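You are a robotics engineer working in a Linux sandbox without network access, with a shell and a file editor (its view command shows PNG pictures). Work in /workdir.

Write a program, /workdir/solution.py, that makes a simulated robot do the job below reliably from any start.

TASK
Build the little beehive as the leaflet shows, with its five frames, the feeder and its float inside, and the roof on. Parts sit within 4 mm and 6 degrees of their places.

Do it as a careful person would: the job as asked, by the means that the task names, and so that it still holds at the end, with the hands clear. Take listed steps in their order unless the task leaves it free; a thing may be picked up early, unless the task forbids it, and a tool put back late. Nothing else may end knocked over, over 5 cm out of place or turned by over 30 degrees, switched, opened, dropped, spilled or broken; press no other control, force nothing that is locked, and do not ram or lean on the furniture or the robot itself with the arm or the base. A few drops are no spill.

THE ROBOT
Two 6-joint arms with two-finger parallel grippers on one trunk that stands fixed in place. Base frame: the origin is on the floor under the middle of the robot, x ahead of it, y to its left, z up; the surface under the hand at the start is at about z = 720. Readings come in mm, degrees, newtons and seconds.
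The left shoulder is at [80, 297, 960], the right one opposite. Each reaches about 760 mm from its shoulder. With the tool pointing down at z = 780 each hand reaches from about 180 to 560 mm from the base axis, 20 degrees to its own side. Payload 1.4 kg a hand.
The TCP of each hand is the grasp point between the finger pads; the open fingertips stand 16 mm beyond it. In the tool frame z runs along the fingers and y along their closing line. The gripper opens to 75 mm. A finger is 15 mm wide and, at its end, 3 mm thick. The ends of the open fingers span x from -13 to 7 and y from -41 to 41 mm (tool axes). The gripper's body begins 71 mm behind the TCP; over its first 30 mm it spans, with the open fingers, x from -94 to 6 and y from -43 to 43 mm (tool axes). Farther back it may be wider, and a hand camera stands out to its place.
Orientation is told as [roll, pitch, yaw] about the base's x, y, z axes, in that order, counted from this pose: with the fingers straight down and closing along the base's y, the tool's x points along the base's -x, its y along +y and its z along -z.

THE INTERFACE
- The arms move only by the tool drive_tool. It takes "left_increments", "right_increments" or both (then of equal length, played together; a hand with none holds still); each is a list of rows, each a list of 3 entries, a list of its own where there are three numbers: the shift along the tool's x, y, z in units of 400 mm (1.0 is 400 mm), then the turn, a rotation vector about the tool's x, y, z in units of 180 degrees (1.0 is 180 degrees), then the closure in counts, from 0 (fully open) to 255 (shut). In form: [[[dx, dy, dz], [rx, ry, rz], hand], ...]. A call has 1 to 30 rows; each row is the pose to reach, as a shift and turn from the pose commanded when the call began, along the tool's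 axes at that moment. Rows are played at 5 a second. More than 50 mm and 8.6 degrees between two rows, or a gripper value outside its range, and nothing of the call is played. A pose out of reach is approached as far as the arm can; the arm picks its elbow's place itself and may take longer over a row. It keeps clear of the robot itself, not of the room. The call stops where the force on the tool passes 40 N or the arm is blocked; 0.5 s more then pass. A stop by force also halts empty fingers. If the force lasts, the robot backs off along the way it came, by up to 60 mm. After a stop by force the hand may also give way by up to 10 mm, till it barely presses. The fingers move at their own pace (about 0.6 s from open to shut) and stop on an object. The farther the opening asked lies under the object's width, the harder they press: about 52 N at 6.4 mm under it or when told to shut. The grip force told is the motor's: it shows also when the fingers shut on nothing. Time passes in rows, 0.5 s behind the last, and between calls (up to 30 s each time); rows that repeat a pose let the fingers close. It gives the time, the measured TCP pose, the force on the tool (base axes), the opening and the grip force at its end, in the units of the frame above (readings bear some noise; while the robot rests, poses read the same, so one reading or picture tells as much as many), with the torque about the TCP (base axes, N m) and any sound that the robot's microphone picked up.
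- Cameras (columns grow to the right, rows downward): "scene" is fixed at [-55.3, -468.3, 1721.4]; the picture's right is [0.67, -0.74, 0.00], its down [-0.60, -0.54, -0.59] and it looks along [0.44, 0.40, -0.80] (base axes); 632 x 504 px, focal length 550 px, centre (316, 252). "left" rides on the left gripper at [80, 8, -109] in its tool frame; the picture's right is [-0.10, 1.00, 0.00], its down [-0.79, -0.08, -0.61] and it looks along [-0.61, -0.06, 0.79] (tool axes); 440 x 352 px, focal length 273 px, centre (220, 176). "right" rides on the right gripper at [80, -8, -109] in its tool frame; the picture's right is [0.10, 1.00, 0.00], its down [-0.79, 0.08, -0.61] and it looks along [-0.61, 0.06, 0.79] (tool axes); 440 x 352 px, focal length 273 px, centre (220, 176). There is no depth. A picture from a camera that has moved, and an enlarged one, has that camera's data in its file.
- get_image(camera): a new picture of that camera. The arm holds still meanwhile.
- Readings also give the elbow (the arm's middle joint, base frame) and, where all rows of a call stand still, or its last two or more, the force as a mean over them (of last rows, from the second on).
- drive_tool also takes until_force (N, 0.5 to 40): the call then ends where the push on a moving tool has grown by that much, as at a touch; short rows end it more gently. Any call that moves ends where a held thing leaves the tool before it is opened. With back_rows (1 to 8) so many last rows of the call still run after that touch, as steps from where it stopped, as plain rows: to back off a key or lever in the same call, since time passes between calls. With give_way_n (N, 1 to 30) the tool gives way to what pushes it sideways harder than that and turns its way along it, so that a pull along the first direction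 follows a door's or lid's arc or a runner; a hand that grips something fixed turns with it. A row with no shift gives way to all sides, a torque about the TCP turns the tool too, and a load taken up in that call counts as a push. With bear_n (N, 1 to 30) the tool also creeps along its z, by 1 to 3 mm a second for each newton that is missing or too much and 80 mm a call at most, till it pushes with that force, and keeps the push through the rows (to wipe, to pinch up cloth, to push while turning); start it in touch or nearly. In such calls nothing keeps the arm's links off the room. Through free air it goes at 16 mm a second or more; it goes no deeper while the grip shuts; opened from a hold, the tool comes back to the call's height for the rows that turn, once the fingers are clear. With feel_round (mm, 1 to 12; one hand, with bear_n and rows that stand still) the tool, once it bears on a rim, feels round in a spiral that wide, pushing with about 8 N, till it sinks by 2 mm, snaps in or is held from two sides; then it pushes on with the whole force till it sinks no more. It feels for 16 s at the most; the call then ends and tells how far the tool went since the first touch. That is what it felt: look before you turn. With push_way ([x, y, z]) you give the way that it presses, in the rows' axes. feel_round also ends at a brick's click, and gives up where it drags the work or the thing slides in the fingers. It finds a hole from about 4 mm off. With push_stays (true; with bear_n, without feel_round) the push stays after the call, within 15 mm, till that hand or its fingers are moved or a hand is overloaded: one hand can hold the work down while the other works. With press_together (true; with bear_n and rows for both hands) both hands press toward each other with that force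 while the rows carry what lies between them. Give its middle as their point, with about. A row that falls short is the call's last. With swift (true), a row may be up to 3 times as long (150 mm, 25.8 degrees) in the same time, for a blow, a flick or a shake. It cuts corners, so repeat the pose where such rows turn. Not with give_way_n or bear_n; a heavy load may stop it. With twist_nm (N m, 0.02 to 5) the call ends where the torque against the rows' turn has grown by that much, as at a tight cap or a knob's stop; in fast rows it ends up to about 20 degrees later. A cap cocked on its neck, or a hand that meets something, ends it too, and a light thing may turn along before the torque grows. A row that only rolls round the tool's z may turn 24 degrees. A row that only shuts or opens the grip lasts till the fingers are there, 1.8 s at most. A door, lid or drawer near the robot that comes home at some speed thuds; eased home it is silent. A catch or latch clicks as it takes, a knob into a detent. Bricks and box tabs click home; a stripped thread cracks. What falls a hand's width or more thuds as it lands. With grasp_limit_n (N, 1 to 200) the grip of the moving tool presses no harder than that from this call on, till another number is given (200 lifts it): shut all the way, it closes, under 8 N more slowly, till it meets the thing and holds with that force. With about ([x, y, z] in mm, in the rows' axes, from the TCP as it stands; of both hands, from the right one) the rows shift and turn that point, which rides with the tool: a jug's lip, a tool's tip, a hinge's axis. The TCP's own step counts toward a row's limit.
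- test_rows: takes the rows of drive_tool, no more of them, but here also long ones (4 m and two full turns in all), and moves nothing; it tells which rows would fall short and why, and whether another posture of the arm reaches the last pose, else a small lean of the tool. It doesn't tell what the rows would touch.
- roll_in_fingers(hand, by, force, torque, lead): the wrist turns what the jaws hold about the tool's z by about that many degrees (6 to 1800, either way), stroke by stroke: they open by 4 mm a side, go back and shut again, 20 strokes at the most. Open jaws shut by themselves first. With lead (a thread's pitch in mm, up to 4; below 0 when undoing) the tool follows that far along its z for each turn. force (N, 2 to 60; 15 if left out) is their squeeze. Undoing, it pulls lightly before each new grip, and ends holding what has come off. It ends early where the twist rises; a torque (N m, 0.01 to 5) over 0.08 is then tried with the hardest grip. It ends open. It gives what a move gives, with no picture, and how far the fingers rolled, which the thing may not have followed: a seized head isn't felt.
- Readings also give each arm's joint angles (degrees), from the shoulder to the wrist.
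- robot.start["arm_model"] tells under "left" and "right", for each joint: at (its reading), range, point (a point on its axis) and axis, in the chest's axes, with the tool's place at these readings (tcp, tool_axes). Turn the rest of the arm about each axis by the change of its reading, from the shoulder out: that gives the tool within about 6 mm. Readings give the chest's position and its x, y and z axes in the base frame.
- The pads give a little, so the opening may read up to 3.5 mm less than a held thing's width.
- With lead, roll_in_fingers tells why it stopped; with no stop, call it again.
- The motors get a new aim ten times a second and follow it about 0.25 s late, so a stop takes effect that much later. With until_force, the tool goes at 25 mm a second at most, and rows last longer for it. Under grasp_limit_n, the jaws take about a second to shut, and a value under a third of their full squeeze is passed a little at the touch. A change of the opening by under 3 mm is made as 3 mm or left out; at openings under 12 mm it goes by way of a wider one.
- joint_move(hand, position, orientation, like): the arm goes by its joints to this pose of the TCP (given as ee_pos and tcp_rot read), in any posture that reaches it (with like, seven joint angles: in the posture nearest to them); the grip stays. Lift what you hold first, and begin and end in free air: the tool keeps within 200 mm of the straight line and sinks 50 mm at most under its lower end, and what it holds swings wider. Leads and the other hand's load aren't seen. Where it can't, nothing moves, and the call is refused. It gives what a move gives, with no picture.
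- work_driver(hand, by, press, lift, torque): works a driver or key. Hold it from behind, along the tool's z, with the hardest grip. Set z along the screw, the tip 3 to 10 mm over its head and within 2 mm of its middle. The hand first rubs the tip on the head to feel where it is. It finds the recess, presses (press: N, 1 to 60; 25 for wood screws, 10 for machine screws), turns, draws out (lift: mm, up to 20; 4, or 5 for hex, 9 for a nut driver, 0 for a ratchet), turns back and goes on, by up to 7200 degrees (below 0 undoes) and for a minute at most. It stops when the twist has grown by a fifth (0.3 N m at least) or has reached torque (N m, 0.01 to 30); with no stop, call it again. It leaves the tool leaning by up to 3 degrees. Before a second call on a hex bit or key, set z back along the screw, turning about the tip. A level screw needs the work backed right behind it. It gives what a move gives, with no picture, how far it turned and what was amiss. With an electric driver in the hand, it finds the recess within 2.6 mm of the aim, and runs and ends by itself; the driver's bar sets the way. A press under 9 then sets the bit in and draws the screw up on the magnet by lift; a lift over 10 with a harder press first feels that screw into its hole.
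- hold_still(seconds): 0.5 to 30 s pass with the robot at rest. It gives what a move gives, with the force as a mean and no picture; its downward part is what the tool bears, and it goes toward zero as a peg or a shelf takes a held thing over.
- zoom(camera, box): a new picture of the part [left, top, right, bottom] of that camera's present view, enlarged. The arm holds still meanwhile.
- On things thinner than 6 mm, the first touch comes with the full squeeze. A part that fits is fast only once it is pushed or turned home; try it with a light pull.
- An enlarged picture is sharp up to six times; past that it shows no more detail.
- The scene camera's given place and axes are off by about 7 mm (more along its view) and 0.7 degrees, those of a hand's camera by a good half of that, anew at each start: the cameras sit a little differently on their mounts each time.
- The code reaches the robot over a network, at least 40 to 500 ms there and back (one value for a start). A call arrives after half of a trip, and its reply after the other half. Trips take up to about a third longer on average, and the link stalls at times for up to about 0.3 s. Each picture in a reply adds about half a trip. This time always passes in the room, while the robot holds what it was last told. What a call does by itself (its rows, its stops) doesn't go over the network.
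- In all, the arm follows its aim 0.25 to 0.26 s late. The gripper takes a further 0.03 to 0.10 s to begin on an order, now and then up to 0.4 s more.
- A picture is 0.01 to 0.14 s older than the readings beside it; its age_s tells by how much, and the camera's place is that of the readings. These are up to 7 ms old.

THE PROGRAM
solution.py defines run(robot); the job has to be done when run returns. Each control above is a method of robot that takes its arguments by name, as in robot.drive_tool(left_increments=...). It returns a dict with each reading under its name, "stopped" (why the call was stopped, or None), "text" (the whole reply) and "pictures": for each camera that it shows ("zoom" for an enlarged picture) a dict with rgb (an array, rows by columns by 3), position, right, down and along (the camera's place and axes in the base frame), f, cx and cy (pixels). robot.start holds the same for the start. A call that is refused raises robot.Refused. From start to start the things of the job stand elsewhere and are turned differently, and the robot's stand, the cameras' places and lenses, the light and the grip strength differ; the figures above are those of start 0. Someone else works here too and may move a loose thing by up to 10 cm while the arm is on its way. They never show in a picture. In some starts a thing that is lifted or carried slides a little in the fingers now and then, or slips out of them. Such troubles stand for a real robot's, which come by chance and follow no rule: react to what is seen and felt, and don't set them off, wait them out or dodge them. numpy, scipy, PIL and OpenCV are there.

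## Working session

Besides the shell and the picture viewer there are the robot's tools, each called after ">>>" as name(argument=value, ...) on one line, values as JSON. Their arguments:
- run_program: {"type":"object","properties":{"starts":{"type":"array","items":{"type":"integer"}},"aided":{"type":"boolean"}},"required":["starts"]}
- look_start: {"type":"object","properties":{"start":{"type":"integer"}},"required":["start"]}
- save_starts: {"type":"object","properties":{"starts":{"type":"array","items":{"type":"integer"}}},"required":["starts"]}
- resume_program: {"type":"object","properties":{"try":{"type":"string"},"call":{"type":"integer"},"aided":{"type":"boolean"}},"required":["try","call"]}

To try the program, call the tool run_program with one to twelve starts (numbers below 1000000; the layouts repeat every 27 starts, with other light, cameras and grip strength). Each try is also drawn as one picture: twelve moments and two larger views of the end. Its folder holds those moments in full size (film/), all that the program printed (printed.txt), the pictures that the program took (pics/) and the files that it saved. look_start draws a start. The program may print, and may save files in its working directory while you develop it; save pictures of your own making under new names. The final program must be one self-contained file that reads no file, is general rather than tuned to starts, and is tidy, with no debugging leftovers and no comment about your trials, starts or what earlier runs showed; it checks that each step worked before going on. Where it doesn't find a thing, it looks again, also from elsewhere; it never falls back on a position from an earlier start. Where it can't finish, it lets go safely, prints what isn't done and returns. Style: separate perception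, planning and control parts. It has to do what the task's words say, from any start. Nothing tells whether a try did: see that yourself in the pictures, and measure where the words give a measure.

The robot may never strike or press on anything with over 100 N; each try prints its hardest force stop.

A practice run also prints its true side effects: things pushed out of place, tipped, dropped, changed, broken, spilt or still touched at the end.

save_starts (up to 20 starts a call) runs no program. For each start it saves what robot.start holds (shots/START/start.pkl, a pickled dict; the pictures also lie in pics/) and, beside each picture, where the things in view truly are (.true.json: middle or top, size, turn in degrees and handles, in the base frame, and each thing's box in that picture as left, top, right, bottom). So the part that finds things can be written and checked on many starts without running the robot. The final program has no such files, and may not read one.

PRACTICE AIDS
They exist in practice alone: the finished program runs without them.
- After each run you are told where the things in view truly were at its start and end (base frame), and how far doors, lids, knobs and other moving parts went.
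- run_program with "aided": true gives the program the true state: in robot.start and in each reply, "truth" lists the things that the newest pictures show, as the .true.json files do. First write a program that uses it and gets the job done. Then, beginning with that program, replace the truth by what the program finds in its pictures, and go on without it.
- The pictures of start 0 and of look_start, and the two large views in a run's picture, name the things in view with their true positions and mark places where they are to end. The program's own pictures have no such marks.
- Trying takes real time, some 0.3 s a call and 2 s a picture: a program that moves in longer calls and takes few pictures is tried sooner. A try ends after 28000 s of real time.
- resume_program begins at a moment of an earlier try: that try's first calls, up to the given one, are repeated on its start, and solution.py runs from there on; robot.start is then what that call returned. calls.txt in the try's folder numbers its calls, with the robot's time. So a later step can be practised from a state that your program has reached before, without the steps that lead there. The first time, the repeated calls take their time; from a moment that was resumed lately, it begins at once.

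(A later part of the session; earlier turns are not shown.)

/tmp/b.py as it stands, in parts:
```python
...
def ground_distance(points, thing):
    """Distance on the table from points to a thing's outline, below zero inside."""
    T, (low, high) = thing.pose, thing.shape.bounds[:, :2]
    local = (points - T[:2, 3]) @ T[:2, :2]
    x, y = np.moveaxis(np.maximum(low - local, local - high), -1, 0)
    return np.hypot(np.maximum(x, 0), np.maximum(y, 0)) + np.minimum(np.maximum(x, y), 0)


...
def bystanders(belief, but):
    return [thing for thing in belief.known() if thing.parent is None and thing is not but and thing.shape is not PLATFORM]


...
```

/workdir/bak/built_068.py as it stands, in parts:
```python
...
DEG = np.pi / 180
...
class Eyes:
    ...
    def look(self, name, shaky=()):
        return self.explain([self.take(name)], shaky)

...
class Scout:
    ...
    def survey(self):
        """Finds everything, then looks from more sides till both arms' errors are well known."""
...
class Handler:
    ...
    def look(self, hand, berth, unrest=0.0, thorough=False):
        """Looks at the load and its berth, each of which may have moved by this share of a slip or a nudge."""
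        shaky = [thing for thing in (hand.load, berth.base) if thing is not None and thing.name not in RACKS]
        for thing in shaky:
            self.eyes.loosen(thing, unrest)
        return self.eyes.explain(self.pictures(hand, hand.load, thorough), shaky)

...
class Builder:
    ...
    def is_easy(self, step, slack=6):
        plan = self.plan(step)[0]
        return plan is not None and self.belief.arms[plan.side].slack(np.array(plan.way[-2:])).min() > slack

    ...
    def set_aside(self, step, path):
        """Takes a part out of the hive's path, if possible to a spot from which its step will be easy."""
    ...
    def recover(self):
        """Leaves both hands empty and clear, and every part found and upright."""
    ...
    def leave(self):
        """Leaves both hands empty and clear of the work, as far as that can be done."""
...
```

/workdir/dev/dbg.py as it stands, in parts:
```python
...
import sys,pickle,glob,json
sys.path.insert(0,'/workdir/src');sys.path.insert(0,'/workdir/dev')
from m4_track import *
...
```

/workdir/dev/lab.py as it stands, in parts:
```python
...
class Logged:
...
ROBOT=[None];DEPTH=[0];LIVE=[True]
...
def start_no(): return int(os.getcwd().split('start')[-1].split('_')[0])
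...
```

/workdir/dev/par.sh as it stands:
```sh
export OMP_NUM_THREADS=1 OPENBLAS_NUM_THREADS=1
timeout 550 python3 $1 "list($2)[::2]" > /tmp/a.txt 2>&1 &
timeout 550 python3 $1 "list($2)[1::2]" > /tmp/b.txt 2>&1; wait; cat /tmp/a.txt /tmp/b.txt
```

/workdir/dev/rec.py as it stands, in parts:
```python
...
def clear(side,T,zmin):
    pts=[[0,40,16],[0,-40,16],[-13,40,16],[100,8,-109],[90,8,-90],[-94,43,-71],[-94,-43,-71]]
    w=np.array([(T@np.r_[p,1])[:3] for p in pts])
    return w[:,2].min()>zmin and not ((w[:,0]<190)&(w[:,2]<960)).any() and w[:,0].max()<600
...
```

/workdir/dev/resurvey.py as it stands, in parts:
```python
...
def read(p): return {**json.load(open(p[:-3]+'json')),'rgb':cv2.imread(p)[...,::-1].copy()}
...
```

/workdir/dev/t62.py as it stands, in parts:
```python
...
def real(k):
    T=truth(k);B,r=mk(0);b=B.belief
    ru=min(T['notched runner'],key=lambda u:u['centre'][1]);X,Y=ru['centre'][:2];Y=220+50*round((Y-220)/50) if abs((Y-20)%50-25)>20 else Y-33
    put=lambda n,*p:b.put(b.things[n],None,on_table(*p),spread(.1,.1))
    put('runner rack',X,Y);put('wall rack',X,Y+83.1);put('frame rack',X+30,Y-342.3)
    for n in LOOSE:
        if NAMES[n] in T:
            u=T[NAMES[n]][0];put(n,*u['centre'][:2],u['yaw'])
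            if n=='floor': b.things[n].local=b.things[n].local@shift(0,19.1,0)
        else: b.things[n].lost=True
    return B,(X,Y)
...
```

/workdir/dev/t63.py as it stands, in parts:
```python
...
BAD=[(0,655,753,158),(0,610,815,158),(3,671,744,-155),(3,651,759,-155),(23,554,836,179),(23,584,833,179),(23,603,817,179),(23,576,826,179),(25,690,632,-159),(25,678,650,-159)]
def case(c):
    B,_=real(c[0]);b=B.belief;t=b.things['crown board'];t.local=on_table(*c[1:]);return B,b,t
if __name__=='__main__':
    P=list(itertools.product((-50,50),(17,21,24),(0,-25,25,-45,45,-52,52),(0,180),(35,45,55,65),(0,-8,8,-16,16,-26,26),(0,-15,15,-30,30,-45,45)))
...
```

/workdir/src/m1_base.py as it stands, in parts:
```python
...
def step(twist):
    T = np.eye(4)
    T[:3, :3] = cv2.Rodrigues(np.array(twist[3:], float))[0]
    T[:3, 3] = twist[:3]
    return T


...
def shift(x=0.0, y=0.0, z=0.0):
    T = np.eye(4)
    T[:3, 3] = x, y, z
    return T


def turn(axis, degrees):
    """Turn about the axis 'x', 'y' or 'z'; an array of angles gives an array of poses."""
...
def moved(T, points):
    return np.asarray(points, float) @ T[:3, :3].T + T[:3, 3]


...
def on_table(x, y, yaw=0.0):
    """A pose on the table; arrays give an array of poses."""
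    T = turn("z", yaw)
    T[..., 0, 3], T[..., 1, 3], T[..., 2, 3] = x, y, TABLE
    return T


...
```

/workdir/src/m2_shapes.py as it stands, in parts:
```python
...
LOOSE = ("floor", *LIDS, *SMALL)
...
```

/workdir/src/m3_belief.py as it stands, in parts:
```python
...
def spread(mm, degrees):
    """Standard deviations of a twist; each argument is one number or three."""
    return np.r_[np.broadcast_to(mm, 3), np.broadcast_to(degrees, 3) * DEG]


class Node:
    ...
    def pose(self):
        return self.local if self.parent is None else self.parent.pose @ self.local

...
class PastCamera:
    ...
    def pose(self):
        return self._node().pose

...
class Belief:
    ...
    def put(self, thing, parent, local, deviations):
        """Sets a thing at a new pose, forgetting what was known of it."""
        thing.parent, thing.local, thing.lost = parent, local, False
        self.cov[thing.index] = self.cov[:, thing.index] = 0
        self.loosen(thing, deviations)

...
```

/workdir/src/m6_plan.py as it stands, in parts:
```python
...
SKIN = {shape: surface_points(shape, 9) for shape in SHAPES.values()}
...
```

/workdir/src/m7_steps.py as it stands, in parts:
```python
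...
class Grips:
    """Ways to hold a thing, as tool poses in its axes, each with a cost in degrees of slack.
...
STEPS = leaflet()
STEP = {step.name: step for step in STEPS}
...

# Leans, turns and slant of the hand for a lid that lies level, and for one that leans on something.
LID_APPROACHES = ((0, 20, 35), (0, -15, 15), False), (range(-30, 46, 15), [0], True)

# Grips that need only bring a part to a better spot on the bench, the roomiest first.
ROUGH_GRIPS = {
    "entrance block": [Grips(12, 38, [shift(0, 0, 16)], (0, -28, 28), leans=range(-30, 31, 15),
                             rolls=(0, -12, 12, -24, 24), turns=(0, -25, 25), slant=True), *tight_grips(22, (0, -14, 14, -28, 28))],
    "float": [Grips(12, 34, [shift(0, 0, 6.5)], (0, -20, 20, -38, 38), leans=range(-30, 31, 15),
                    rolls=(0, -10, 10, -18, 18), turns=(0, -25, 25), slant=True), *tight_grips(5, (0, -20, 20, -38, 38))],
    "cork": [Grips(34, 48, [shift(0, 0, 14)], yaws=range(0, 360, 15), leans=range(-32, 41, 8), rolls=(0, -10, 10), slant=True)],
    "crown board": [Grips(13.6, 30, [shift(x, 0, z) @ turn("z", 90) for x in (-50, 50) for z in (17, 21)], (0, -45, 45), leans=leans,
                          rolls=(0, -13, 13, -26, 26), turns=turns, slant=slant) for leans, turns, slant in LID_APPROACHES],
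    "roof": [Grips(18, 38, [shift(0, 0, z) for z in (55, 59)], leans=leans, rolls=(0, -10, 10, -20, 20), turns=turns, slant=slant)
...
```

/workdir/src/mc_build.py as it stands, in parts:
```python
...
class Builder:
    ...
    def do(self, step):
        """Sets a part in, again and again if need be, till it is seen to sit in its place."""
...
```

```bash
cd /workdir; cat src/m9_hand.py; cd dev; cat pk.py; python3 pk.py 68.1049 4 400 913 916 919 921 931 933 936 961 963 966 979 854
```

```text
from m8b_rescue import *

# ======================================================================================
# Control 1: one arm
# ======================================================================================


class Trouble(Exception):
    """A step didn't go as planned."""


class NoWay(Trouble):
    """An arm can't get where it should."""


class Blocked(NoWay):
    """The robot has kept one arm from coming nearer to the other."""


class Lost(Trouble):
    """A thing doesn't show, wherever it is looked for."""


class Dropped(Trouble):
    """A part has slipped out of the fingers."""


class Hand:
    """Moves one arm by true poses of its tool and keeps the belief up with it."""

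    FAST, SLOW, CREEP = (45.0, 8.0), (14.0, 3.0), (3.0, 0.8)
    FELL_SHORT = "it fell short"

    def __init__(self, robot, belief, side):
        self.robot, self.belief, self.side, self.model = robot, belief, side, belief.arms[side]
        self.command = self.model.reading
        self.closure, self.load, self.hold = 0, None, 0.0
        self.last_miss, self.force = np.zeros(6), np.zeros(3)

    @property
    def pose(self):
        return self.model.pose

    @property
    def opening(self):
        return self.model.opening

    @property
    def has_dropped(self):
        return self.load is not None and self.opening < max(self.hold - 3, self.hold / 2)

    def space(self):
        return Space(self.belief, self.side, self.opening, self.load, self.load and inv(self.load.local))

    def _play(self, commands, slow, jolt, **options):
        """Plays commanded poses; returns why the robot stopped, if it did."""
        for first in range(0, len(commands), 30):
            chunk = commands[first:first + 30]
            twists = [twist_of(inv(self.command) @ T) for T in chunk]
            rows = [[(t[:3] / 400).tolist(), (t[3:] / np.pi).tolist(), self.closure] for t in twists]
            try:
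                reply = self.robot.drive_tool(**{self.side + "_increments": rows}, **options)
            except self.robot.Refused as refusal:
                raise Trouble(f"a move was refused: {refusal}") from refusal
            reading, self.force = tool_reading(reply, self.side), np.array(reply[self.side + "_force"])
            stopped = reply["stopped"]
            halted = bool(stopped) or "out of reach" in reply["text"]  # the robot then counts rows from where the arm is
            passed = [reading] if stopped else chunk[:-1] + [reading]
            self.belief.arm_moved(self.side, passed, reply[self.side + "_grip_width"], slow and not stopped, jolt)
            self.command = reading if halted else chunk[-1]
            if self.has_dropped:
                raise Dropped(f"the {self.load.name} has slipped out of the fingers")
            if "meet the other arm" in reply["text"]:
                raise Blocked(f"the other arm is in the {self.side} hand's way")
            if stopped or ("bear_n" not in options and gap(reading, chunk[-1])[0] > 25):
                return stopped or self.FELL_SHORT
        return None

    def _commands(self, legs):
        commands, last = [self.command], self.pose
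        for goal, pace in legs:
            for T in between(last, goal, 25, 5):
                commands += between(commands[-1], self.model.command_for(T), *pace)
            last = goal
        return commands[1:]

    def move(self, *legs, jolt=0.0, **options):
        """Goes straight to each of these poses in turn; a leg is a pose and a pace."""
        return self._play(self._commands(legs), True, jolt, **options)

    def lower(self, tool):
        """Comes down to a pose from above, ending at a touch if the way is long; tells whether it got there."""
        guard = {"until_force": 12} if self.pose[2, 3] - tool[2, 3] > 14 else {}
        stopped = self.move((lifted(tool, 7), self.SLOW), (tool, self.CREEP), **guard)
        return not stopped and self.pose[2, 3] - tool[2, 3] < 10

    def learn(self, share):
        """After a move in free air: counts later rows from nearer to where the arm came to rest, the more so where it sticks."""
        miss = twist_of(inv(self.command) @ self.model.reading)
        stuck = miss * self.last_miss > 0.6 * self.last_miss ** 2
        self.command, self.last_miss = self.command @ step(np.where(stuck, max(share, 0.7), share) * miss), miss

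    def grip(self, opening, *legs):
        """Opens or shuts the fingers, and then goes on at once along these legs."""
        before, self.closure = self.closure, int(round(255 * (1 - np.clip(opening, 0, 75) / 75)))
        if legs:
            self._play([self.command] * 2 + self._commands(legs), True, 0.1)
        elif self.closure != before:
            self._play([self.command] * 3, True, 0.05)

    def bear(self, force, feel=None):
        """Creeps straight down till it pushes with this force; with feel (mm) it seeks an opening that far around."""
        options, before = {} if feel is None else {"feel_round": feel}, self.model.reading[:3, 3]
        way = self.command[:3, :3].T @ (self.model.command_for(lifted(self.pose, -30))[:3, 3] - before)
        command = self.command.copy()
        if not self._play([self.command] * (1 if feel else 5), True, 0.1, bear_n=force, push_way=(way / np.linalg.norm(way)).tolist(), **options):
            command[:3, 3] = self.model.reading[:3, 3] - [0, 0, force / 2]
            self.command = command

    def rise(self, height):
        """Goes straight up, as far as the arm reaches."""
        self.move((highest(self.model, self.pose, self.pose[2, 3] + height), self.SLOW), jolt=0.1)

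    def drag(self, tools):
        """Leads what the fingers hold over the bench through these poses, aiming ahead by as much as friction holds it back.

        Tells whether it got through; either way the arm ends without strain.
        """
        lead, jammed = np.zeros(3), False  # x, y and yaw
        for goal in tools:
            for _ in range(3):
                aim = shift(*goal[:3, 3] + [*lead[:2], 0]) @ turn("z", lead[2]) @ shift(*-goal[:3, 3]) @ goal
                stopped = self.move((aim, (8, 2.5)), jolt=0.05)
                miss = np.r_[(goal - self.pose)[:2, 3], yaw_of(goal @ inv(self.pose))]
                lead += 0.75 * miss
                if np.hypot(*miss[:2]) < 3 and abs(miss[2]) < 1.5:
                    break
                jammed = stopped or np.hypot(*self.force[:2]) > 13 or abs(lead[2]) > 14
                if jammed:
                    break
            if jammed:
                break
        self.move((self.pose, self.SLOW))
        return not jammed

    def travel(self, goal):
        for _ in range(2):
            way = self.space().route(self.pose, goal, persistent=True)
            if way is None:
                raise NoWay(f"no clear way for the {self.side} hand")
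            rows, last = [], self.command
            commands = [self.model.command_for(T) for T in way]
            for command, following in zip(commands, commands[1:] + [None]):
                if following is None or (np.array(gap(last, following)) > self.FAST).any():
                    rows += between(last, command, *self.FAST)
                    last = command
            stopped = self._play(rows, False, 0.0)
            if not stopped:
                return self.learn(0.4)
            if stopped != self.FELL_SHORT or np.hypot(*self.force[:2]) > 13:
                break
            self.learn(1.0)
        raise Trouble(f"the {self.side} hand didn't get where it was sent: {stopped}")
"pk.py RUN.START cols width n n n ...: contact sheet of a try's own pictures"
import cv2,glob,numpy as np,sys
a=sys.argv[1].split('.');D=glob.glob('/workdir/runs/%03d_start%s'%(int(a[0]),a[1]))[0]+'/pics/';c,w=int(sys.argv[2]),int(sys.argv[3]);t=[]
for n in sys.argv[4:]:
    for p in glob.glob(D+'%03d_*.png'%int(n)):
        im=cv2.resize(cv2.imread(p),(w,int(w*.8)),interpolation=cv2.INTER_AREA);cv2.putText(im,p.split('/')[-1][:-4],(3,14),0,.5,(255,255,255),2);cv2.putText(im,p.split('/')[-1][:-4],(3,14),0,.5,(0,0,200),1);t.append(im)
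while len(t)%c: t.append(t[0]*0)
cv2.imwrite('/workdir/v/a.png',np.vstack([np.hstack(t[k:k+c]) for k in range(0,len(t),c)]))
```

View /workdir/v/a.png

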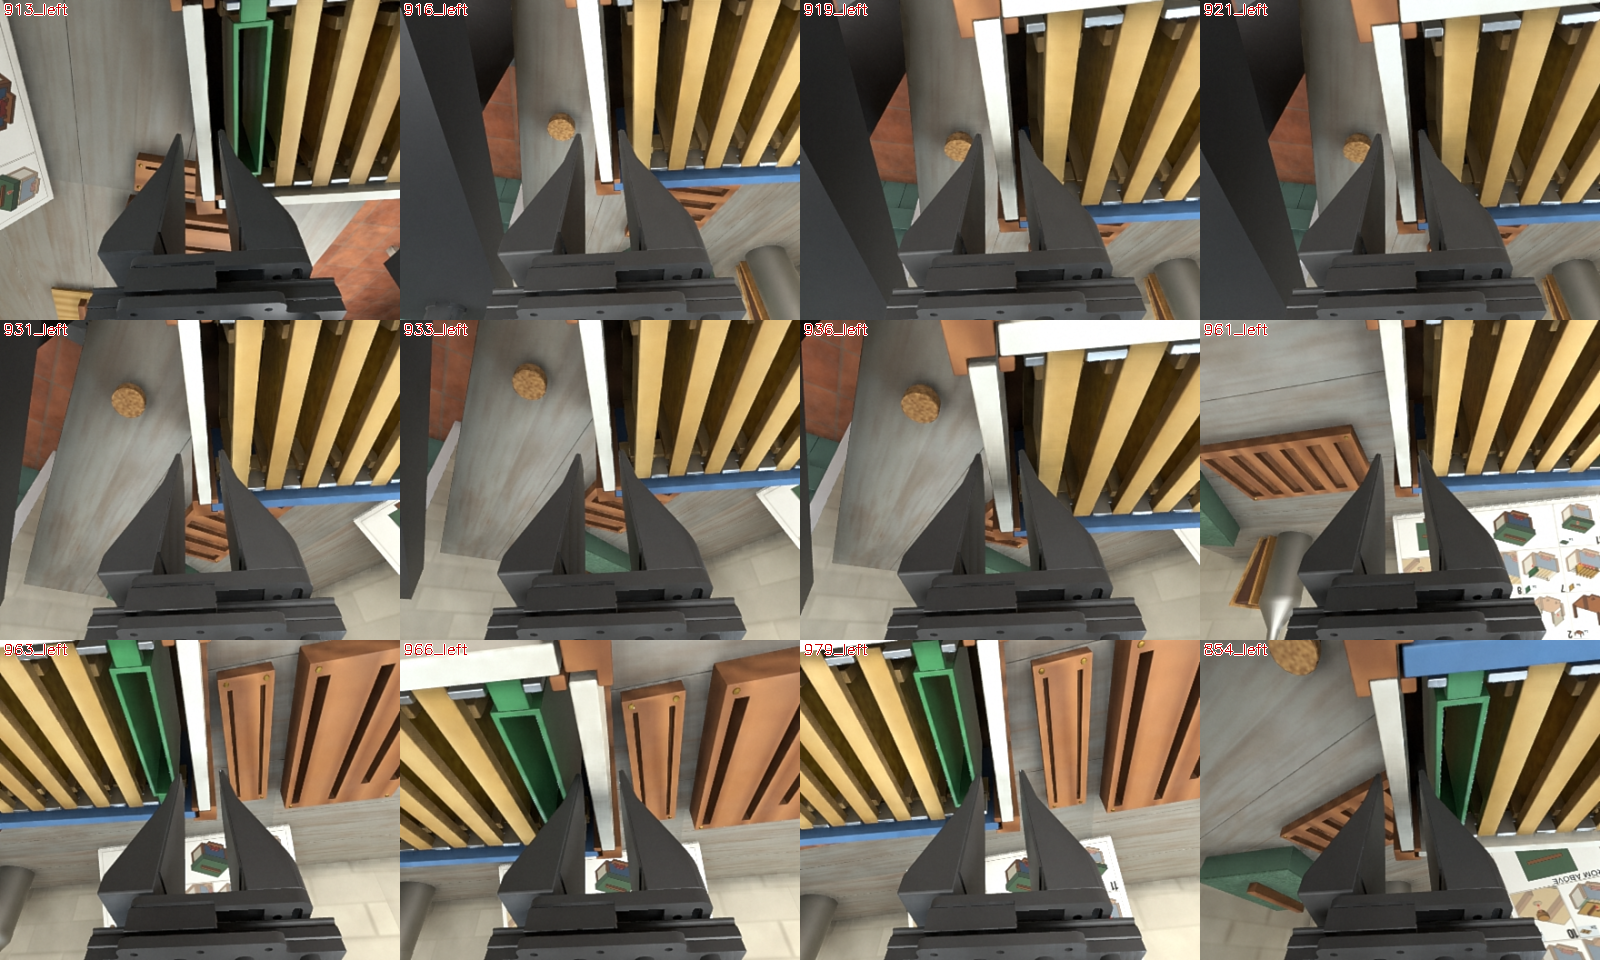

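```bash
cd /workdir; cat dev/sub.py; python3 - <<'EOF'
import sys;sys.path.insert(0,'/workdir/dev')
p='/workdir/src/m7_steps.py';s=open(p).read()
old=s[s.index('# Leans, turns and slant of the hand for a lid'):s.index('# Grips that need only bring')]
new=old+'''# Grips for a crown board at the end of the arm's reach: the hand lies low, and takes the very top of a batten.
FAR_GRIPS = [Grips(13.6, 40, [shift(x, 0, z) @ turn("z", 90) for x in (-50, 50) for z in (21, 24)], (0, -25, 25, -45, 45),
                   leans=(35, 45, 55), rolls=(0, -8, 8, -16, 16), turns=turns, slant=True) for turns in ((0, -15, 15), (-30, 30), (-45, 45))]

'''
s=s.replace(old,new)
a='''rolls=(0, -13, 13, -26, 26), turns=turns, slant=slant) for leans, turns, slant in LID_APPROACHES],'''
assert s.count(a)==1
s=s.replace(a,a[:-1]+' + FAR_GRIPS,')
open(p,'w').write(s)
EOF
cd dev; cat > t64.py <<'EOF'
from t63 import *
def run_case(c,verbose=False):
    B,_=real(c[0]);b=B.belief;r=ROBOT[0];L=None
    # things that the truth lists leave out get places from a like layout
    X,Y=b.things['runner rack'].pose[:2,3]
    for j,n in enumerate(LOOSE):
        if b.things[n].lost:
            for K in sorted(LAY.values(),key=lambda K:abs(K[0]-X)+abs(K[1]-Y)):
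                p=K[2+j];O=bystanders(b,None);T=on_table(p[0]-K[0]+X,p[1]-K[1]+Y,(*p,0)[2]);P=moved(T,SKIN[b.things[n].shape])[:,:2]
                if min(ground_distance(P,o).min() for o in O)>15: b.put(b.things[n],None,T,spread(.1,.1));break
    out=[];t0=time.time()
    def lg(*a):
        if a[0] in('PRINT','aside') or a[0]=='site' and a[1]>1: out.append('%s[%s]'%(r.step[:7],' '.join(str(x.round().astype(int)) if isinstance(x,np.ndarray) else str(x) for x in a[a[0]=='PRINT':] if x is not None and not isinstance(x,list))))
    builtins.log=lg;mc_build.print=mb_handle.print=lambda *a:lg('PRINT',*a);ok='ok'
    for s in STEPS:
        r.step=s.name
        if s.name=='crown board': b.things[s.name].local=on_table(*c[1:]);out.clear()
        try: B.do(s)
        except Trouble as e: ok='FAIL '+s.name;break
    print(c,ok,'%.0fs'%(time.time()-t0),*out,r.hits or '',flush=True)
if __name__=='__main__':
    for k in eval(sys.argv[1]): run_case(BAD[k])
EOF
bash par.sh t64.py "range(10)"
```

```text
def sub(p,a,b,n=1):
    p='/workdir/src/'+p.removesuffix('.py')+'.py' if '/' not in p else p
    s=open(p).read();assert s.count(a)==n,(p,a,s.count(a));open(p,'w').write(s.replace(a,b))
def cut(p,a,b,new):
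    "replace from marker a up to marker b (None: end)"
    p='/workdir/src/'+p.removesuffix('.py')+'.py' if '/' not in p else p
    s=open(p).read();i=s.index(a);j=len(s) if b is None else s.index(b,i);open(p,'w').write(s[:i]+new+s[j:])
(0, 655, 753, 158) ok 54s crown b[aside crown board left 1780 [390 750]] 
(3, 671, 744, -155) FAIL crown board 76s crown b[no way to set the crown board aside] crown b[site 4 [ 361  152 -150]] crown b[no way to set the crown board aside] crown b[site 4 [ 391  122 -160]] crown b[no way to set the crown board aside] crown b[site 5 [ 331  122 -160]] crown b[no way to set the crown board aside] crown b[site 6 [ 346  152 -110]] crown b[no way to set the crown board aside] crown b[site 7 [ 436  142 -100]] crown b[no way to set the crown board aside] crown b[site 12 [345 141   0]] crown b[no way to set the crown board aside] crown b[site 9 [315 161  80]] crown b[no way to set the crown board aside] 
(23, 554, 836, 179) ok 43s crown b[aside crown board left 1606 [315 750]] {('ARM', 'float', 'clear_for', 'watch', '_go_to_first'): -2}
(23, 603, 817, 179) ok 43s crown b[aside crown board left 1609 [315 750]] {('ARM', 'float', 'clear_for', 'watch', '_go_to_first'): -2}
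(25, 690, 632, -159) ok 49s crown b[aside crown board left 946 [440 600]] 
(0, 610, 815, 158) ok 56s crown b[aside crown board left 1785 [390 750]] 
(3, 651, 759, -155) ok 44s crown b[aside crown board left 1186 [340 700]] 
(23, 584, 833, 179) ok 43s crown b[aside crown board left 1786 [315 750]] {('ARM', 'float', 'clear_for', 'watch', '_go_to_first'): -2}
(23, 576, 826, 179) ok 43s crown b[aside crown board left 1606 [315 750]] {('ARM', 'float', 'clear_for', 'watch', '_go_to_first'): -2}
(25, 678, 650, -159) ok 48s crown b[aside crown board left 946 [440 600]] 
```

```bash
cd /workdir; cat bak/stub_last.py; sed -n 80,140p dev/lab.py; cat dev/shove.py
```

```text
import sys; sys.path.insert(0,'/workdir/dev')
from lab import *
def run(robot): main(robot,until='runner 1')
    r=ROBOT[0];wire(B,None);pickle.dump((r.n,B),open(f'cp{r.n}.pkl','wb'));wire(B,r);log('==',name,'t=%.0f'%(time.time()-T0[0]))
def folder(run):
    "run: 23 or '23.4' (run.start)"
    a=str(run).split('.');return sorted(glob.glob('/workdir/runs/%03d_start%s'%(int(a[0]),a[1] if a[1:] else '*')))[0]
def checkpoint(run,call):
    n,B=pickle.load(open(folder(run)+'/cp%d.pkl'%call,'rb'))
    for t in B.belief.things.values():
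        t.fallen=getattr(t,'fallen',False);same=[s for n,s in SHAPES.items() if t.name in SMALL and n.startswith(t.name) and np.allclose(s.bounds,t.shape.bounds,atol=.7) and np.allclose(s.points.mean(0),t.shape.points.mean(0),atol=1.5)]
        t.shape=PLATFORM if t.name=='platform' else same[0] if same else SHAPES[KIND.get(t.name,t.name)]
    for t in B.belief.nodes: t.fallen=getattr(t,'fallen',False)
    for h in B.hands.values(): h.force=np.zeros(3)
    return B
def load(robot,path):
    B=checkpoint(*path);r=ROBOT[0]=Logged(robot);r.n=path[1];wire(B,r);T0[0]=time.time()
    return B
T0=[time.time()]
def begin(robot,resume=None):
    if resume: return load(robot,resume)
    B=Builder(Logged(robot));ROBOT[0]=B.eyes.robot;save(B,'start');B.scout.survey()
    L=true_layout(start_no())
    log('survey',' '.join('%s %.0f/%.0f;'%(n,gap(L[n],B.belief.things[n].pose)[0],(yaw_of(inv(L[n])@B.belief.things[n].pose)+(90 if n!='floor' else 180))%(180 if n!='floor' else 360)-(90 if n!='floor' else 180)) for n in L))
    return B
def main(robot,resume=None,until=None,first=None):
    B=begin(robot,resume)
    if first: first(B)
    for k,s in enumerate(ORDER):
        again=s in ORDER[:k]
        if resume and s.name in B.placed and not again: continue
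        if not again: save(B,s.name)
        if s.name==until: break
        try: B.do(s)
        except Exception as e:
            log(traceback.format_exc());print(ROBOT[0].n,'FAILED',s.name,repr(e));save(B,'failed')
            for c in ('scene','left','right'): B.eyes.explain([B.eyes.take(c)])
            return
        if not again: log('TRUE',s.name,true_place(B,s,ROBOT[0].truth))
    B.leave()
    print('done')
    return B
"sets the crown board 2.3 mm off, so that the cork step has to draw it back"
from lab import *
ORIG=Builder.do
def off_centre(B):
    do=lambda step:ORIG(B,step);s=STEP['crown board'];nominal=s.place;a=start_no()*2.4
    def wrapped(step):
        if step is s:
            s.place=s.entry=shift(2.3*np.cos(a),2.3*np.sin(a))@nominal
            try: do(step)
            finally: s.place=s.entry=nominal
            B.placed[s.name]=shift(-2.3*np.cos(a),-2.3*np.sin(a))@B.placed[s.name]
        else:
            do(step)
            if step.name=='cork': log('NOTE board',B.creep(step),'true',true_place(B,s,ROBOT[0].truth),'cork',true_place(B,step,ROBOT[0].truth))
    Builder.do=lambda self,step: wrapped(step)
```

```bash
cd /workdir; cat > dev/far.py <<'EOF'
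"takes the crown board by the far grips only, twice"
from lab import *
import m7_steps
def trial(robot):
    B=Builder(Logged(robot));ROBOT[0]=B.eyes.robot;B.scout.survey();s=STEP['crown board'];t=B.things[s.name]
    k=start_no()%2
    for sets in (FAR_GRIPS[k:],):
        ROUGH_GRIPS['crown board']=[]
        for g in sets:
            keep=np.nonzero(np.abs(g.held[:,2,2])<np.cos(50*DEG))[0];g=copy.copy(g);g.held,g.open,g.costs=g.held[keep],g.open[keep],g.costs[keep];ROUGH_GRIPS['crown board'].append(g)
        for _ in range(3):
            try: B.set_aside(s,B.floor.pose[None]);print('set aside to',t.pose[:2,3].round(),'easy',B.is_easy(s,0));break
            except Trouble as e: print('trouble',e);B.recover()
    B.leave();B.eyes.look('scene')
EOF
cat > solution.py <<'EOF'
import sys; sys.path.insert(0,'/workdir/dev')
from far import *
def run(robot): trial(robot)
EOF
```

```text
(no output)
```

>>> run_program(starts=[23,50,0,27,3,25])

```text
start 23: the program ran to its end; ended at 286 s after 117 calls; force stops 0; side effects: none; picture: runs/069_start23/film.png
truly, at the start (base frame, mm): hive floor middle [440.0, 200.0, 785.0], turned 80.0 degrees; hive end wall middle [425.0, 580.0, 785.0], turned -90.0 degrees; hive end wall middle [425.0, 543.0, 785.0], turned -90.0 degrees; hive front wall middle [425.0, 499.0, 785.0], turned 0.0 degrees; hive back wall middle [425.0, 446.0, 785.0], turned 0.0 degrees; notched runner middle [425.0, 403.0, 743.0], turned 0.0 degrees; notched runner middle [425.0, 370.0, 743.0], turned 0.0 degrees; comb frame middle [455.0, 28.0, 774.0], turned -90.0 degrees; comb frame middle [455.0, -12.0, 774.0], turned -90.0 degrees; comb frame middle [455.0, -52.0, 774.0], turned -90.0 degrees; comb frame middle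 [455.0, -92.0, 774.0], turned -90.0 degrees; comb frame middle [455.0, -132.0, 774.0], turned -90.0 degrees; syrup feeder middle [455.0, -172.0, 774.0], turned -90.0 degrees; feeder float middle [307.0, -134.0, 726.0], turned -58.0 degrees; entrance block middle [242.0, 541.0, 735.0], turned -71.0 degrees; crown board middle [528.0, 809.0, 734.0], turned 179.0 degrees
truly, at the end (base frame, mm): hive floor middle [440.0, 200.0, 785.0], turned 80.0 degrees; hive end wall middle [425.0, 580.0, 785.0], turned -90.0 degrees; hive end wall middle [425.0, 543.0, 785.0], turned -90.0 degrees; hive front wall middle [425.0, 499.0, 785.0], turned 0.0 degrees; hive back wall middle [425.0, 446.0, 785.0], turned 0.0 degrees; notched runner middle [425.0, 403.0, 743.0], turned 0.0 degrees; notched runner middle [425.0, 370.0, 743.0], turned 0.0 degrees; comb frame middle [455.0, 28.0, 774.0], turned -90.0 degrees; comb frame middle [455.0, -12.0, 774.0], turned -90.0 degrees; comb frame middle [455.0, -52.0, 774.0], turned -90.0 degrees; comb frame middle [455.0, -92.0, 774.0], turned -90.0 degrees; comb frame middle [455.0, -132.0, 774.0], turned -90.0 degrees; syrup feeder middle [455.0, -172.0, 774.0], turned -90.0 degrees; feeder float middle [307.0, -134.0, 726.0], turned -58.0 degrees; entrance block middle [242.0, 541.0, 735.0], turned -71.0 degrees; crown board middle [528.0, 812.0, 734.0], turned 166.0 degrees
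trouble the fingers didn't shut on the crown board
trouble the fingers didn't shut on the crown board
trouble the fingers didn't shut on the crown board

start 50: the program ran to its end; ended at 315 s after 110 calls; force stops 0; side effects: none; picture: runs/069_start50/film.png
truly, at the start (base frame, mm): hive floor middle [440.0, 200.0, 785.0], turned 80.0 degrees; hive end wall middle [425.0, 580.0, 785.0], turned -90.0 degrees; hive end wall middle [425.0, 543.0, 785.0], turned -90.0 degrees; hive front wall middle [425.0, 499.0, 785.0], turned 0.0 degrees; hive back wall middle [425.0, 446.0, 785.0], turned 0.0 degrees; notched runner middle [425.0, 403.0, 743.0], turned 0.0 degrees; notched runner middle [425.0, 370.0, 743.0], turned 0.0 degrees; comb frame middle [455.0, 28.0, 774.0], turned -90.0 degrees; comb frame middle [455.0, -12.0, 774.0], turned -90.0 degrees; comb frame middle [455.0, -52.0, 774.0], turned -90.0 degrees; comb frame middle [455.0, -92.0, 774.0], turned -90.0 degrees; comb frame middle [455.0, -132.0, 774.0], turned -90.0 degrees; syrup feeder middle [455.0, -172.0, 774.0], turned -90.0 degrees; feeder float middle [307.0, -134.0, 726.0], turned -58.0 degrees; entrance block middle [242.0, 541.0, 735.0], turned -71.0 degrees; crown board middle [528.0, 809.0, 734.0], turned 179.0 degrees
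truly, at the end (base frame, mm): hive floor middle [440.0, 200.0, 785.0], turned 80.0 degrees; hive end wall middle [425.0, 580.0, 785.0], turned -90.0 degrees; hive end wall middle [425.0, 543.0, 785.0], turned -90.0 degrees; hive front wall middle [425.0, 499.0, 785.0], turned 0.0 degrees; hive back wall middle [425.0, 446.0, 785.0], turned 0.0 degrees; notched runner middle [425.0, 403.0, 743.0], turned 0.0 degrees; notched runner middle [425.0, 370.0, 743.0], turned 0.0 degrees; comb frame middle [455.0, 28.0, 774.0], turned -90.0 degrees; comb frame middle [455.0, -12.0, 774.0], turned -90.0 degrees; comb frame middle [455.0, -52.0, 774.0], turned -90.0 degrees; comb frame middle [455.0, -92.0, 774.0], turned -90.0 degrees; comb frame middle [455.0, -132.0, 774.0], turned -90.0 degrees; syrup feeder middle [455.0, -172.0, 774.0], turned -90.0 degrees; feeder float middle [307.0, -134.0, 726.0], turned -58.0 degrees; entrance block middle [242.0, 541.0, 735.0], turned -71.0 degrees; crown board middle [340.0, 777.0, 734.0], turned 169.0 degrees
trouble the crown board has slipped out of the fingers
trouble the crown board has been moved
set aside to [341. 776.] easy True

start 0: the program ran to its end; ended at 173 s after 69 calls; force stops 0; side effects: none; picture: runs/069_start0/film.png
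truly, at the start (base frame, mm): hive floor middle [484.0, 206.0, 785.0], turned 179.0 degrees; hive end wall middle [475.0, 543.0, 785.0], turned -90.0 degrees; hive front wall middle [475.0, 499.0, 785.0], turned 0.0 degrees; hive back wall middle [475.0, 446.0, 785.0], turned 0.0 degrees; notched runner middle [475.0, 403.0, 743.0], turned 0.0 degrees; notched runner middle [475.0, 370.0, 743.0], turned 0.0 degrees; comb frame middle [505.0, 28.0, 774.0], turned -90.0 degrees; comb frame middle [505.0, -12.0, 774.0], turned -90.0 degrees; comb frame middle [505.0, -52.0, 774.0], turned -90.0 degrees; comb frame middle [505.0, -92.0, 774.0], turned -90.0 degrees; comb frame middle [505.0, -132.0, 774.0], turned -90.0 degrees; syrup feeder middle [505.0, -172.0, 774.0], turned -90.0 degrees; feeder float middle [348.0, -11.0, 726.0], turned -3.0 degrees; entrance block middle [309.0, 352.0, 735.0], turned -97.0 degrees; crown board middle [557.0, 755.0, 734.0], turned 158.0 degrees; feed hole cork middle [317.0, 80.0, 732.0], turned 24.0 degrees
truly, at the end (base frame, mm): hive floor middle [484.0, 206.0, 785.0], turned 179.0 degrees; hive end wall middle [475.0, 580.0, 785.0], turned -90.0 degrees; hive end wall middle [475.0, 543.0, 785.0], turned -90.0 degrees; hive front wall middle [475.0, 499.0, 785.0], turned 0.0 degrees; hive back wall middle [475.0, 446.0, 785.0], turned 0.0 degrees; notched runner middle [475.0, 403.0, 743.0], turned 0.0 degrees; notched runner middle [475.0, 370.0, 743.0], turned 0.0 degrees; comb frame middle [505.0, 28.0, 774.0], turned -90.0 degrees; comb frame middle [505.0, -12.0, 774.0], turned -90.0 degrees; comb frame middle [505.0, -52.0, 774.0], turned -90.0 degrees; comb frame middle [505.0, -92.0, 774.0], turned -90.0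 degrees; comb frame middle [505.0, -132.0, 774.0], turned -90.0 degrees; syrup feeder middle [505.0, -172.0, 774.0], turned -90.0 degrees; feeder float middle [348.0, -11.0, 726.0], turned -3.0 degrees; entrance block middle [309.0, 352.0, 735.0], turned -97.0 degrees; crown board middle [389.0, 750.0, 734.0], turned 158.0 degrees
set aside to [389. 751.] easy True

start 27: the program ran to its end; ended at 293 s after 124 calls; force stops 0; side effects: none; picture: runs/069_start27/film.png
truly, at the start (base frame, mm): hive floor middle [484.0, 207.0, 785.0], turned 179.0 degrees; hive end wall middle [475.0, 580.0, 785.0], turned -90.0 degrees; hive end wall middle [475.0, 543.0, 785.0], turned -90.0 degrees; hive front wall middle [475.0, 500.0, 785.0], turned 0.0 degrees; hive back wall middle [475.0, 447.0, 785.0], turned 0.0 degrees; notched runner middle [475.0, 403.0, 743.0], turned 0.0 degrees; notched runner middle [475.0, 370.0, 743.0], turned 0.0 degrees; comb frame middle [505.0, 28.0, 774.0], turned -90.0 degrees; comb frame middle [505.0, -12.0, 774.0], turned -90.0 degrees; comb frame middle [505.0, -52.0, 774.0], turned -90.0 degrees; comb frame middle [505.0, -92.0, 774.0], turned -90.0 degrees; comb frame middle [505.0, -132.0, 774.0], turned -90.0 degrees; syrup feeder middle [505.0, -172.0, 774.0], turned -90.0 degrees; feeder float middle [348.0, -10.0, 726.0], turned -3.0 degrees; entrance block middle [309.0, 352.0, 735.0], turned -97.0 degrees; crown board middle [557.0, 756.0, 734.0], turned 158.0 degrees
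truly, at the end (base frame, mm): hive floor middle [484.0, 207.0, 785.0], turned 179.0 degrees; hive end wall middle [475.0, 580.0, 785.0], turned -90.0 degrees; hive end wall middle [475.0, 543.0, 785.0], turned -90.0 degrees; hive front wall middle [475.0, 500.0, 785.0], turned 0.0 degrees; hive back wall middle [475.0, 447.0, 785.0], turned 0.0 degrees; notched runner middle [475.0, 403.0, 743.0], turned 0.0 degrees; notched runner middle [475.0, 370.0, 743.0], turned 0.0 degrees; comb frame middle [505.0, 28.0, 774.0], turned -90.0 degrees; comb frame middle [505.0, -12.0, 774.0], turned -90.0 degrees; comb frame middle [505.0, -52.0, 774.0], turned -90.0 degrees; comb frame middle [505.0, -92.0, 774.0], turned -90.0 degrees; comb frame middle [505.0, -132.0, 774.0], turned -90.0 degrees; syrup feeder middle [505.0, -172.0, 774.0], turned -90.0 degrees; feeder float middle [348.0, -10.0, 726.0], turned -3.0 degrees; entrance block middle [309.0, 352.0, 735.0], turned -97.0 degrees; crown board middle [550.0, 764.0, 734.0], turned 123.0 degrees
trouble the fingers didn't shut on the crown board
trouble the fingers didn't shut on the crown board
trouble the fingers didn't shut on the crown board

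start 3: the program ran to its end; ended at 258 s after 105 calls; force stops 0; side effects: none; picture: runs/069_start3/film.png
truly, at the start (base frame, mm): hive floor middle [409.0, 161.0, 785.0], turned 170.0 degrees; hive end wall middle [425.0, 530.0, 785.0], turned -90.0 degrees; hive end wall middle [425.0, 493.0, 785.0], turned -90.0 degrees; hive front wall middle [425.0, 450.0, 785.0], turned 0.0 degrees; hive back wall middle [425.0, 397.0, 785.0], turned 0.0 degrees; notched runner middle [425.0, 353.0, 743.0], turned 0.0 degrees; notched runner middle [425.0, 320.0, 743.0], turned 0.0 degrees; comb frame middle [455.0, -22.0, 774.0], turned -90.0 degrees; comb frame middle [455.0, -62.0, 774.0], turned -90.0 degrees; comb frame middle [455.0, -102.0, 774.0], turned -90.0 degrees; comb frame middle [455.0, -142.0, 774.0], turned -90.0 degrees; comb frame middle [455.0, -182.0, 774.0], turned -90.0 degrees; syrup feeder middle [455.0, -222.0, 774.0], turned -90.0 degrees; feeder float middle [278.0, -261.0, 726.0], turned 108.0 degrees; entrance block middle [230.0, 275.0, 735.0], turned 112.0 degrees; crown board middle [573.0, 744.0, 734.0], turned -155.0 degrees
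truly, at the end (base frame, mm): hive floor middle [409.0, 161.0, 785.0], turned 170.0 degrees; hive end wall middle [425.0, 530.0, 785.0], turned -90.0 degrees; hive end wall middle [425.0, 493.0, 785.0], turned -90.0 degrees; hive front wall middle [425.0, 450.0, 785.0], turned 0.0 degrees; hive back wall middle [425.0, 397.0, 785.0], turned 0.0 degrees; notched runner middle [425.0, 353.0, 743.0], turned 0.0 degrees; notched runner middle [425.0, 320.0, 743.0], turned 0.0 degrees; comb frame middle [455.0, -22.0, 774.0], turned -90.0 degrees; comb frame middle [455.0, -62.0, 774.0], turned -90.0 degrees; comb frame middle [455.0, -102.0, 774.0], turned -90.0 degrees; comb frame middle [455.0, -142.0, 774.0], turned -90.0 degrees; comb frame middle [455.0, -182.0, 774.0], turned -90.0 degrees; syrup feeder middle [455.0, -222.0, 774.0], turned -90.0 degrees; feeder float middle [278.0, -261.0, 726.0], turned 108.0 degrees; entrance block middle [230.0, 275.0, 735.0], turned 112.0 degrees; crown board middle [576.0, 745.0, 734.0], turned -169.0 degrees
trouble the fingers didn't shut on the crown board
trouble the fingers didn't shut on the crown board
trouble the fingers didn't shut on the crown board

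start 25: the program ran to its end; ended at 248 s after 104 calls; force stops 0; side effects: none; picture: runs/069_start25/film.png
truly, at the start (base frame, mm): hive floor middle [465.0, 37.0, 785.0], turned -83.0 degrees; hive end wall middle [525.0, 430.0, 785.0], turned -90.0 degrees; hive end wall middle [525.0, 393.0, 785.0], turned -90.0 degrees; hive front wall middle [525.0, 349.0, 785.0], turned 0.0 degrees; hive back wall middle [525.0, 296.0, 785.0], turned 0.0 degrees; notched runner middle [525.0, 253.0, 743.0], turned 0.0 degrees; notched runner middle [525.0, 220.0, 743.0], turned 0.0 degrees; comb frame middle [555.0, -122.0, 774.0], turned -90.0 degrees; comb frame middle [555.0, -162.0, 774.0], turned -90.0 degrees; comb frame middle [555.0, -202.0, 774.0], turned -90.0 degrees; comb frame middle [555.0, -242.0, 774.0], turned -90.0 degrees; comb frame middle [555.0, -282.0, 774.0], turned -90.0 degrees; syrup feeder middle [555.0, -322.0, 774.0], turned -90.0 degrees; feeder float middle [441.0, -376.0, 726.0], turned -118.0 degrees; entrance block middle [353.0, 253.0, 735.0], turned -68.0 degrees; crown board middle [606.0, 637.0, 734.0], turned -159.0 degrees
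truly, at the end (base frame, mm): hive floor middle [465.0, 37.0, 785.0], turned -83.0 degrees; hive end wall middle [525.0, 430.0, 785.0], turned -90.0 degrees; hive end wall middle [525.0, 393.0, 785.0], turned -90.0 degrees; hive front wall middle [525.0, 349.0, 785.0], turned 0.0 degrees; hive back wall middle [525.0, 296.0, 785.0], turned 0.0 degrees; notched runner middle [525.0, 253.0, 743.0], turned 0.0 degrees; notched runner middle [525.0, 220.0, 743.0], turned 0.0 degrees; comb frame middle [555.0, -122.0, 774.0], turned -90.0 degrees; comb frame middle [555.0, -162.0, 774.0], turned -90.0 degrees; comb frame middle [555.0, -202.0, 774.0], turned -90.0 degrees; comb frame middle [555.0, -242.0, 774.0], turned -90.0 degrees; comb frame middle [555.0, -282.0, 774.0], turned -90.0 degrees; syrup feeder middle [555.0, -322.0, 774.0], turned -90.0 degrees; feeder float middle [441.0, -376.0, 726.0], turned -118.0 degrees; entrance block middle [353.0, 253.0, 735.0], turned -68.0 degrees; crown board middle [624.0, 641.0, 734.0], turned -171.0 degrees
trouble the fingers didn't shut on the crown board
trouble the fingers didn't shut on the crown board
trouble the fingers didn't shut on the crown board
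```

```bash
cd /workdir; for s in 23 50 0 27 3 25; do echo == $s; grep -E "aside|reach|in hand|!!|review|NOTE" runs/069_start$s/log.txt | cut -c1-170; awk '$2=="drive"' runs/069_start$s/looks.txt | awk '{w=$11; if (w!=p) printf "%s:%s ", $1,w; p=w}'; echo; done
```

```text
== 23
71 review 0.811 0.819
72 aside crown board left 100 318.9 775.0
78 reach crown board -0.3 1.4 -0.2 -0.1 -0.4 -0.5
86 aside crown board left 100 344.0 775.0
91 reach crown board -1.1 0.7 -0.3 -0.2 -0.4 0.2
99 aside crown board left 310 344.0 750.0
104 reach crown board -1.1 0.3 -0.2 0.2 -0.3 -0.1
1:75.2 73:40.0 79:0.0 80:40.0 92:0.0 93:40.0 105:0.0 106:40.0 115:75.2 
== 50
61 review 0.803 0.815
62 aside crown board left 151 315.7 775.0
68 reach crown board -2.0 0.1 0.1 -0.3 -0.5 -0.5
70 reach crown board -0.9 0.0 -0.2 -0.2 -0.2 -0.2
73 in hand 13.1 -5.2 0.7 -4.1 1.2 0.6 0.7
74 !! stopped in row 5 (left hand): the held thing left the tool; the commanded pose is now the measured one []
77 NOTE refound crown board True None 350.2 779.4 750.4 -0.6 0.8 -3.7
86 NOTE traced crown board 442.7 773.4 736.8 tilt 0
86 aside crown board left 210 340.9 775.0
90 aside crown board left 152 340.9 775.0
95 reach crown board -1.1 -1.2 -1.3 -0.1 -0.2 -0.3
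97 reach crown board 0.6 1.0 0.8 -0.0 0.1 0.1
100 in hand 13.2 1.1 -0.1 -1.7 -0.3 1.6 0.2
1:75.0 63:40.0 71:13.1 74:0.0 80:74.8 87:39.8 98:13.3 99:13.2 101:13.1 105:40.1 109:75.0 
== 0
48 review 0.808 0.823
49 aside crown board left 466 389.5 750.0
55 reach crown board -1.1 -0.4 0.6 -0.2 -0.4 -0.2
58 in hand 13.0 -4.1 1.4 -3.2 1.9 1.9 -0.0
1:75.0 50:40.0 56:13.2 57:13.0 63:40.0 67:75.0 
== 27
72 review 0.834 0.846
73 aside crown board left 310 387.2 750.0
79 reach crown board -3.1 1.4 1.2 0.1 -0.3 0.0
81 reach crown board -0.5 -0.7 1.4 0.2 -0.4 0.1
89 aside crown board left 310 412.2 750.0
94 reach crown board -1.9 0.5 0.3 0.1 -0.5 0.3
96 reach crown board -0.8 -0.2 -0.2 0.3 -0.0 -0.1
104 aside crown board left 398 412.2 750.0
109 reach crown board -3.2 1.0 0.5 0.2 -0.4 0.0
111 reach crown board 0.1 -0.5 -0.4 0.1 -0.1 0.0
1:75.0 74:40.0 82:0.0 83:40.0 97:0.0 98:40.0 112:0.0 113:40.0 122:75.0 
== 3
51 review 0.808 0.822
52 aside crown board left 180 338.0 725.0
58 reach crown board -2.8 -0.7 -0.9 -0.0 -0.6 -0.5
60 reach crown board -0.7 -0.3 0.6 0.0 -0.2 -0.1
68 aside crown board left 186 363.0 725.0
74 reach crown board -1.1 0.2 0.2 0.0 0.1 -0.3
82 aside crown board left 180 363.0 725.0
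88 reach crown board -2.4 0.5 0.7 -0.2 -0.3 -0.3
90 reach crown board -1.6 -1.2 0.3 -0.1 -0.3 -0.3
92 reach crown board -0.2 -1.1 0.0 0.0 0.0 -0.1
1:75.1 53:40.0 61:0.0 62:40.0 75:0.0 76:40.0 93:0.0 94:40.0 103:75.1 
== 25
51 review 0.818 0.830
52 aside crown board left 180 435.5 625.0
58 reach crown board 0.8 0.4 0.6 -0.3 -0.2 -0.5
66 aside crown board left 186 435.5 625.0
72 reach crown board -3.1 -0.8 0.1 0.2 -0.6 -0.6
74 reach crown board -0.8 -0.6 0.1 0.2 -0.2 -0.4
82 aside crown board left 180 435.5 625.0
87 reach crown board -3.3 -0.4 -0.2 -0.4 -0.6 -0.4
89 reach crown board -0.8 -1.9 0.1 0.1 -0.1 -0.1
91 reach crown board -0.2 -1.6 -1.3 0.3 -0.2 0.1
1:75.0 53:40.0 59:0.0 60:40.0 75:0.0 76:40.0 92:0.0 93:40.0 102:75.0 
```

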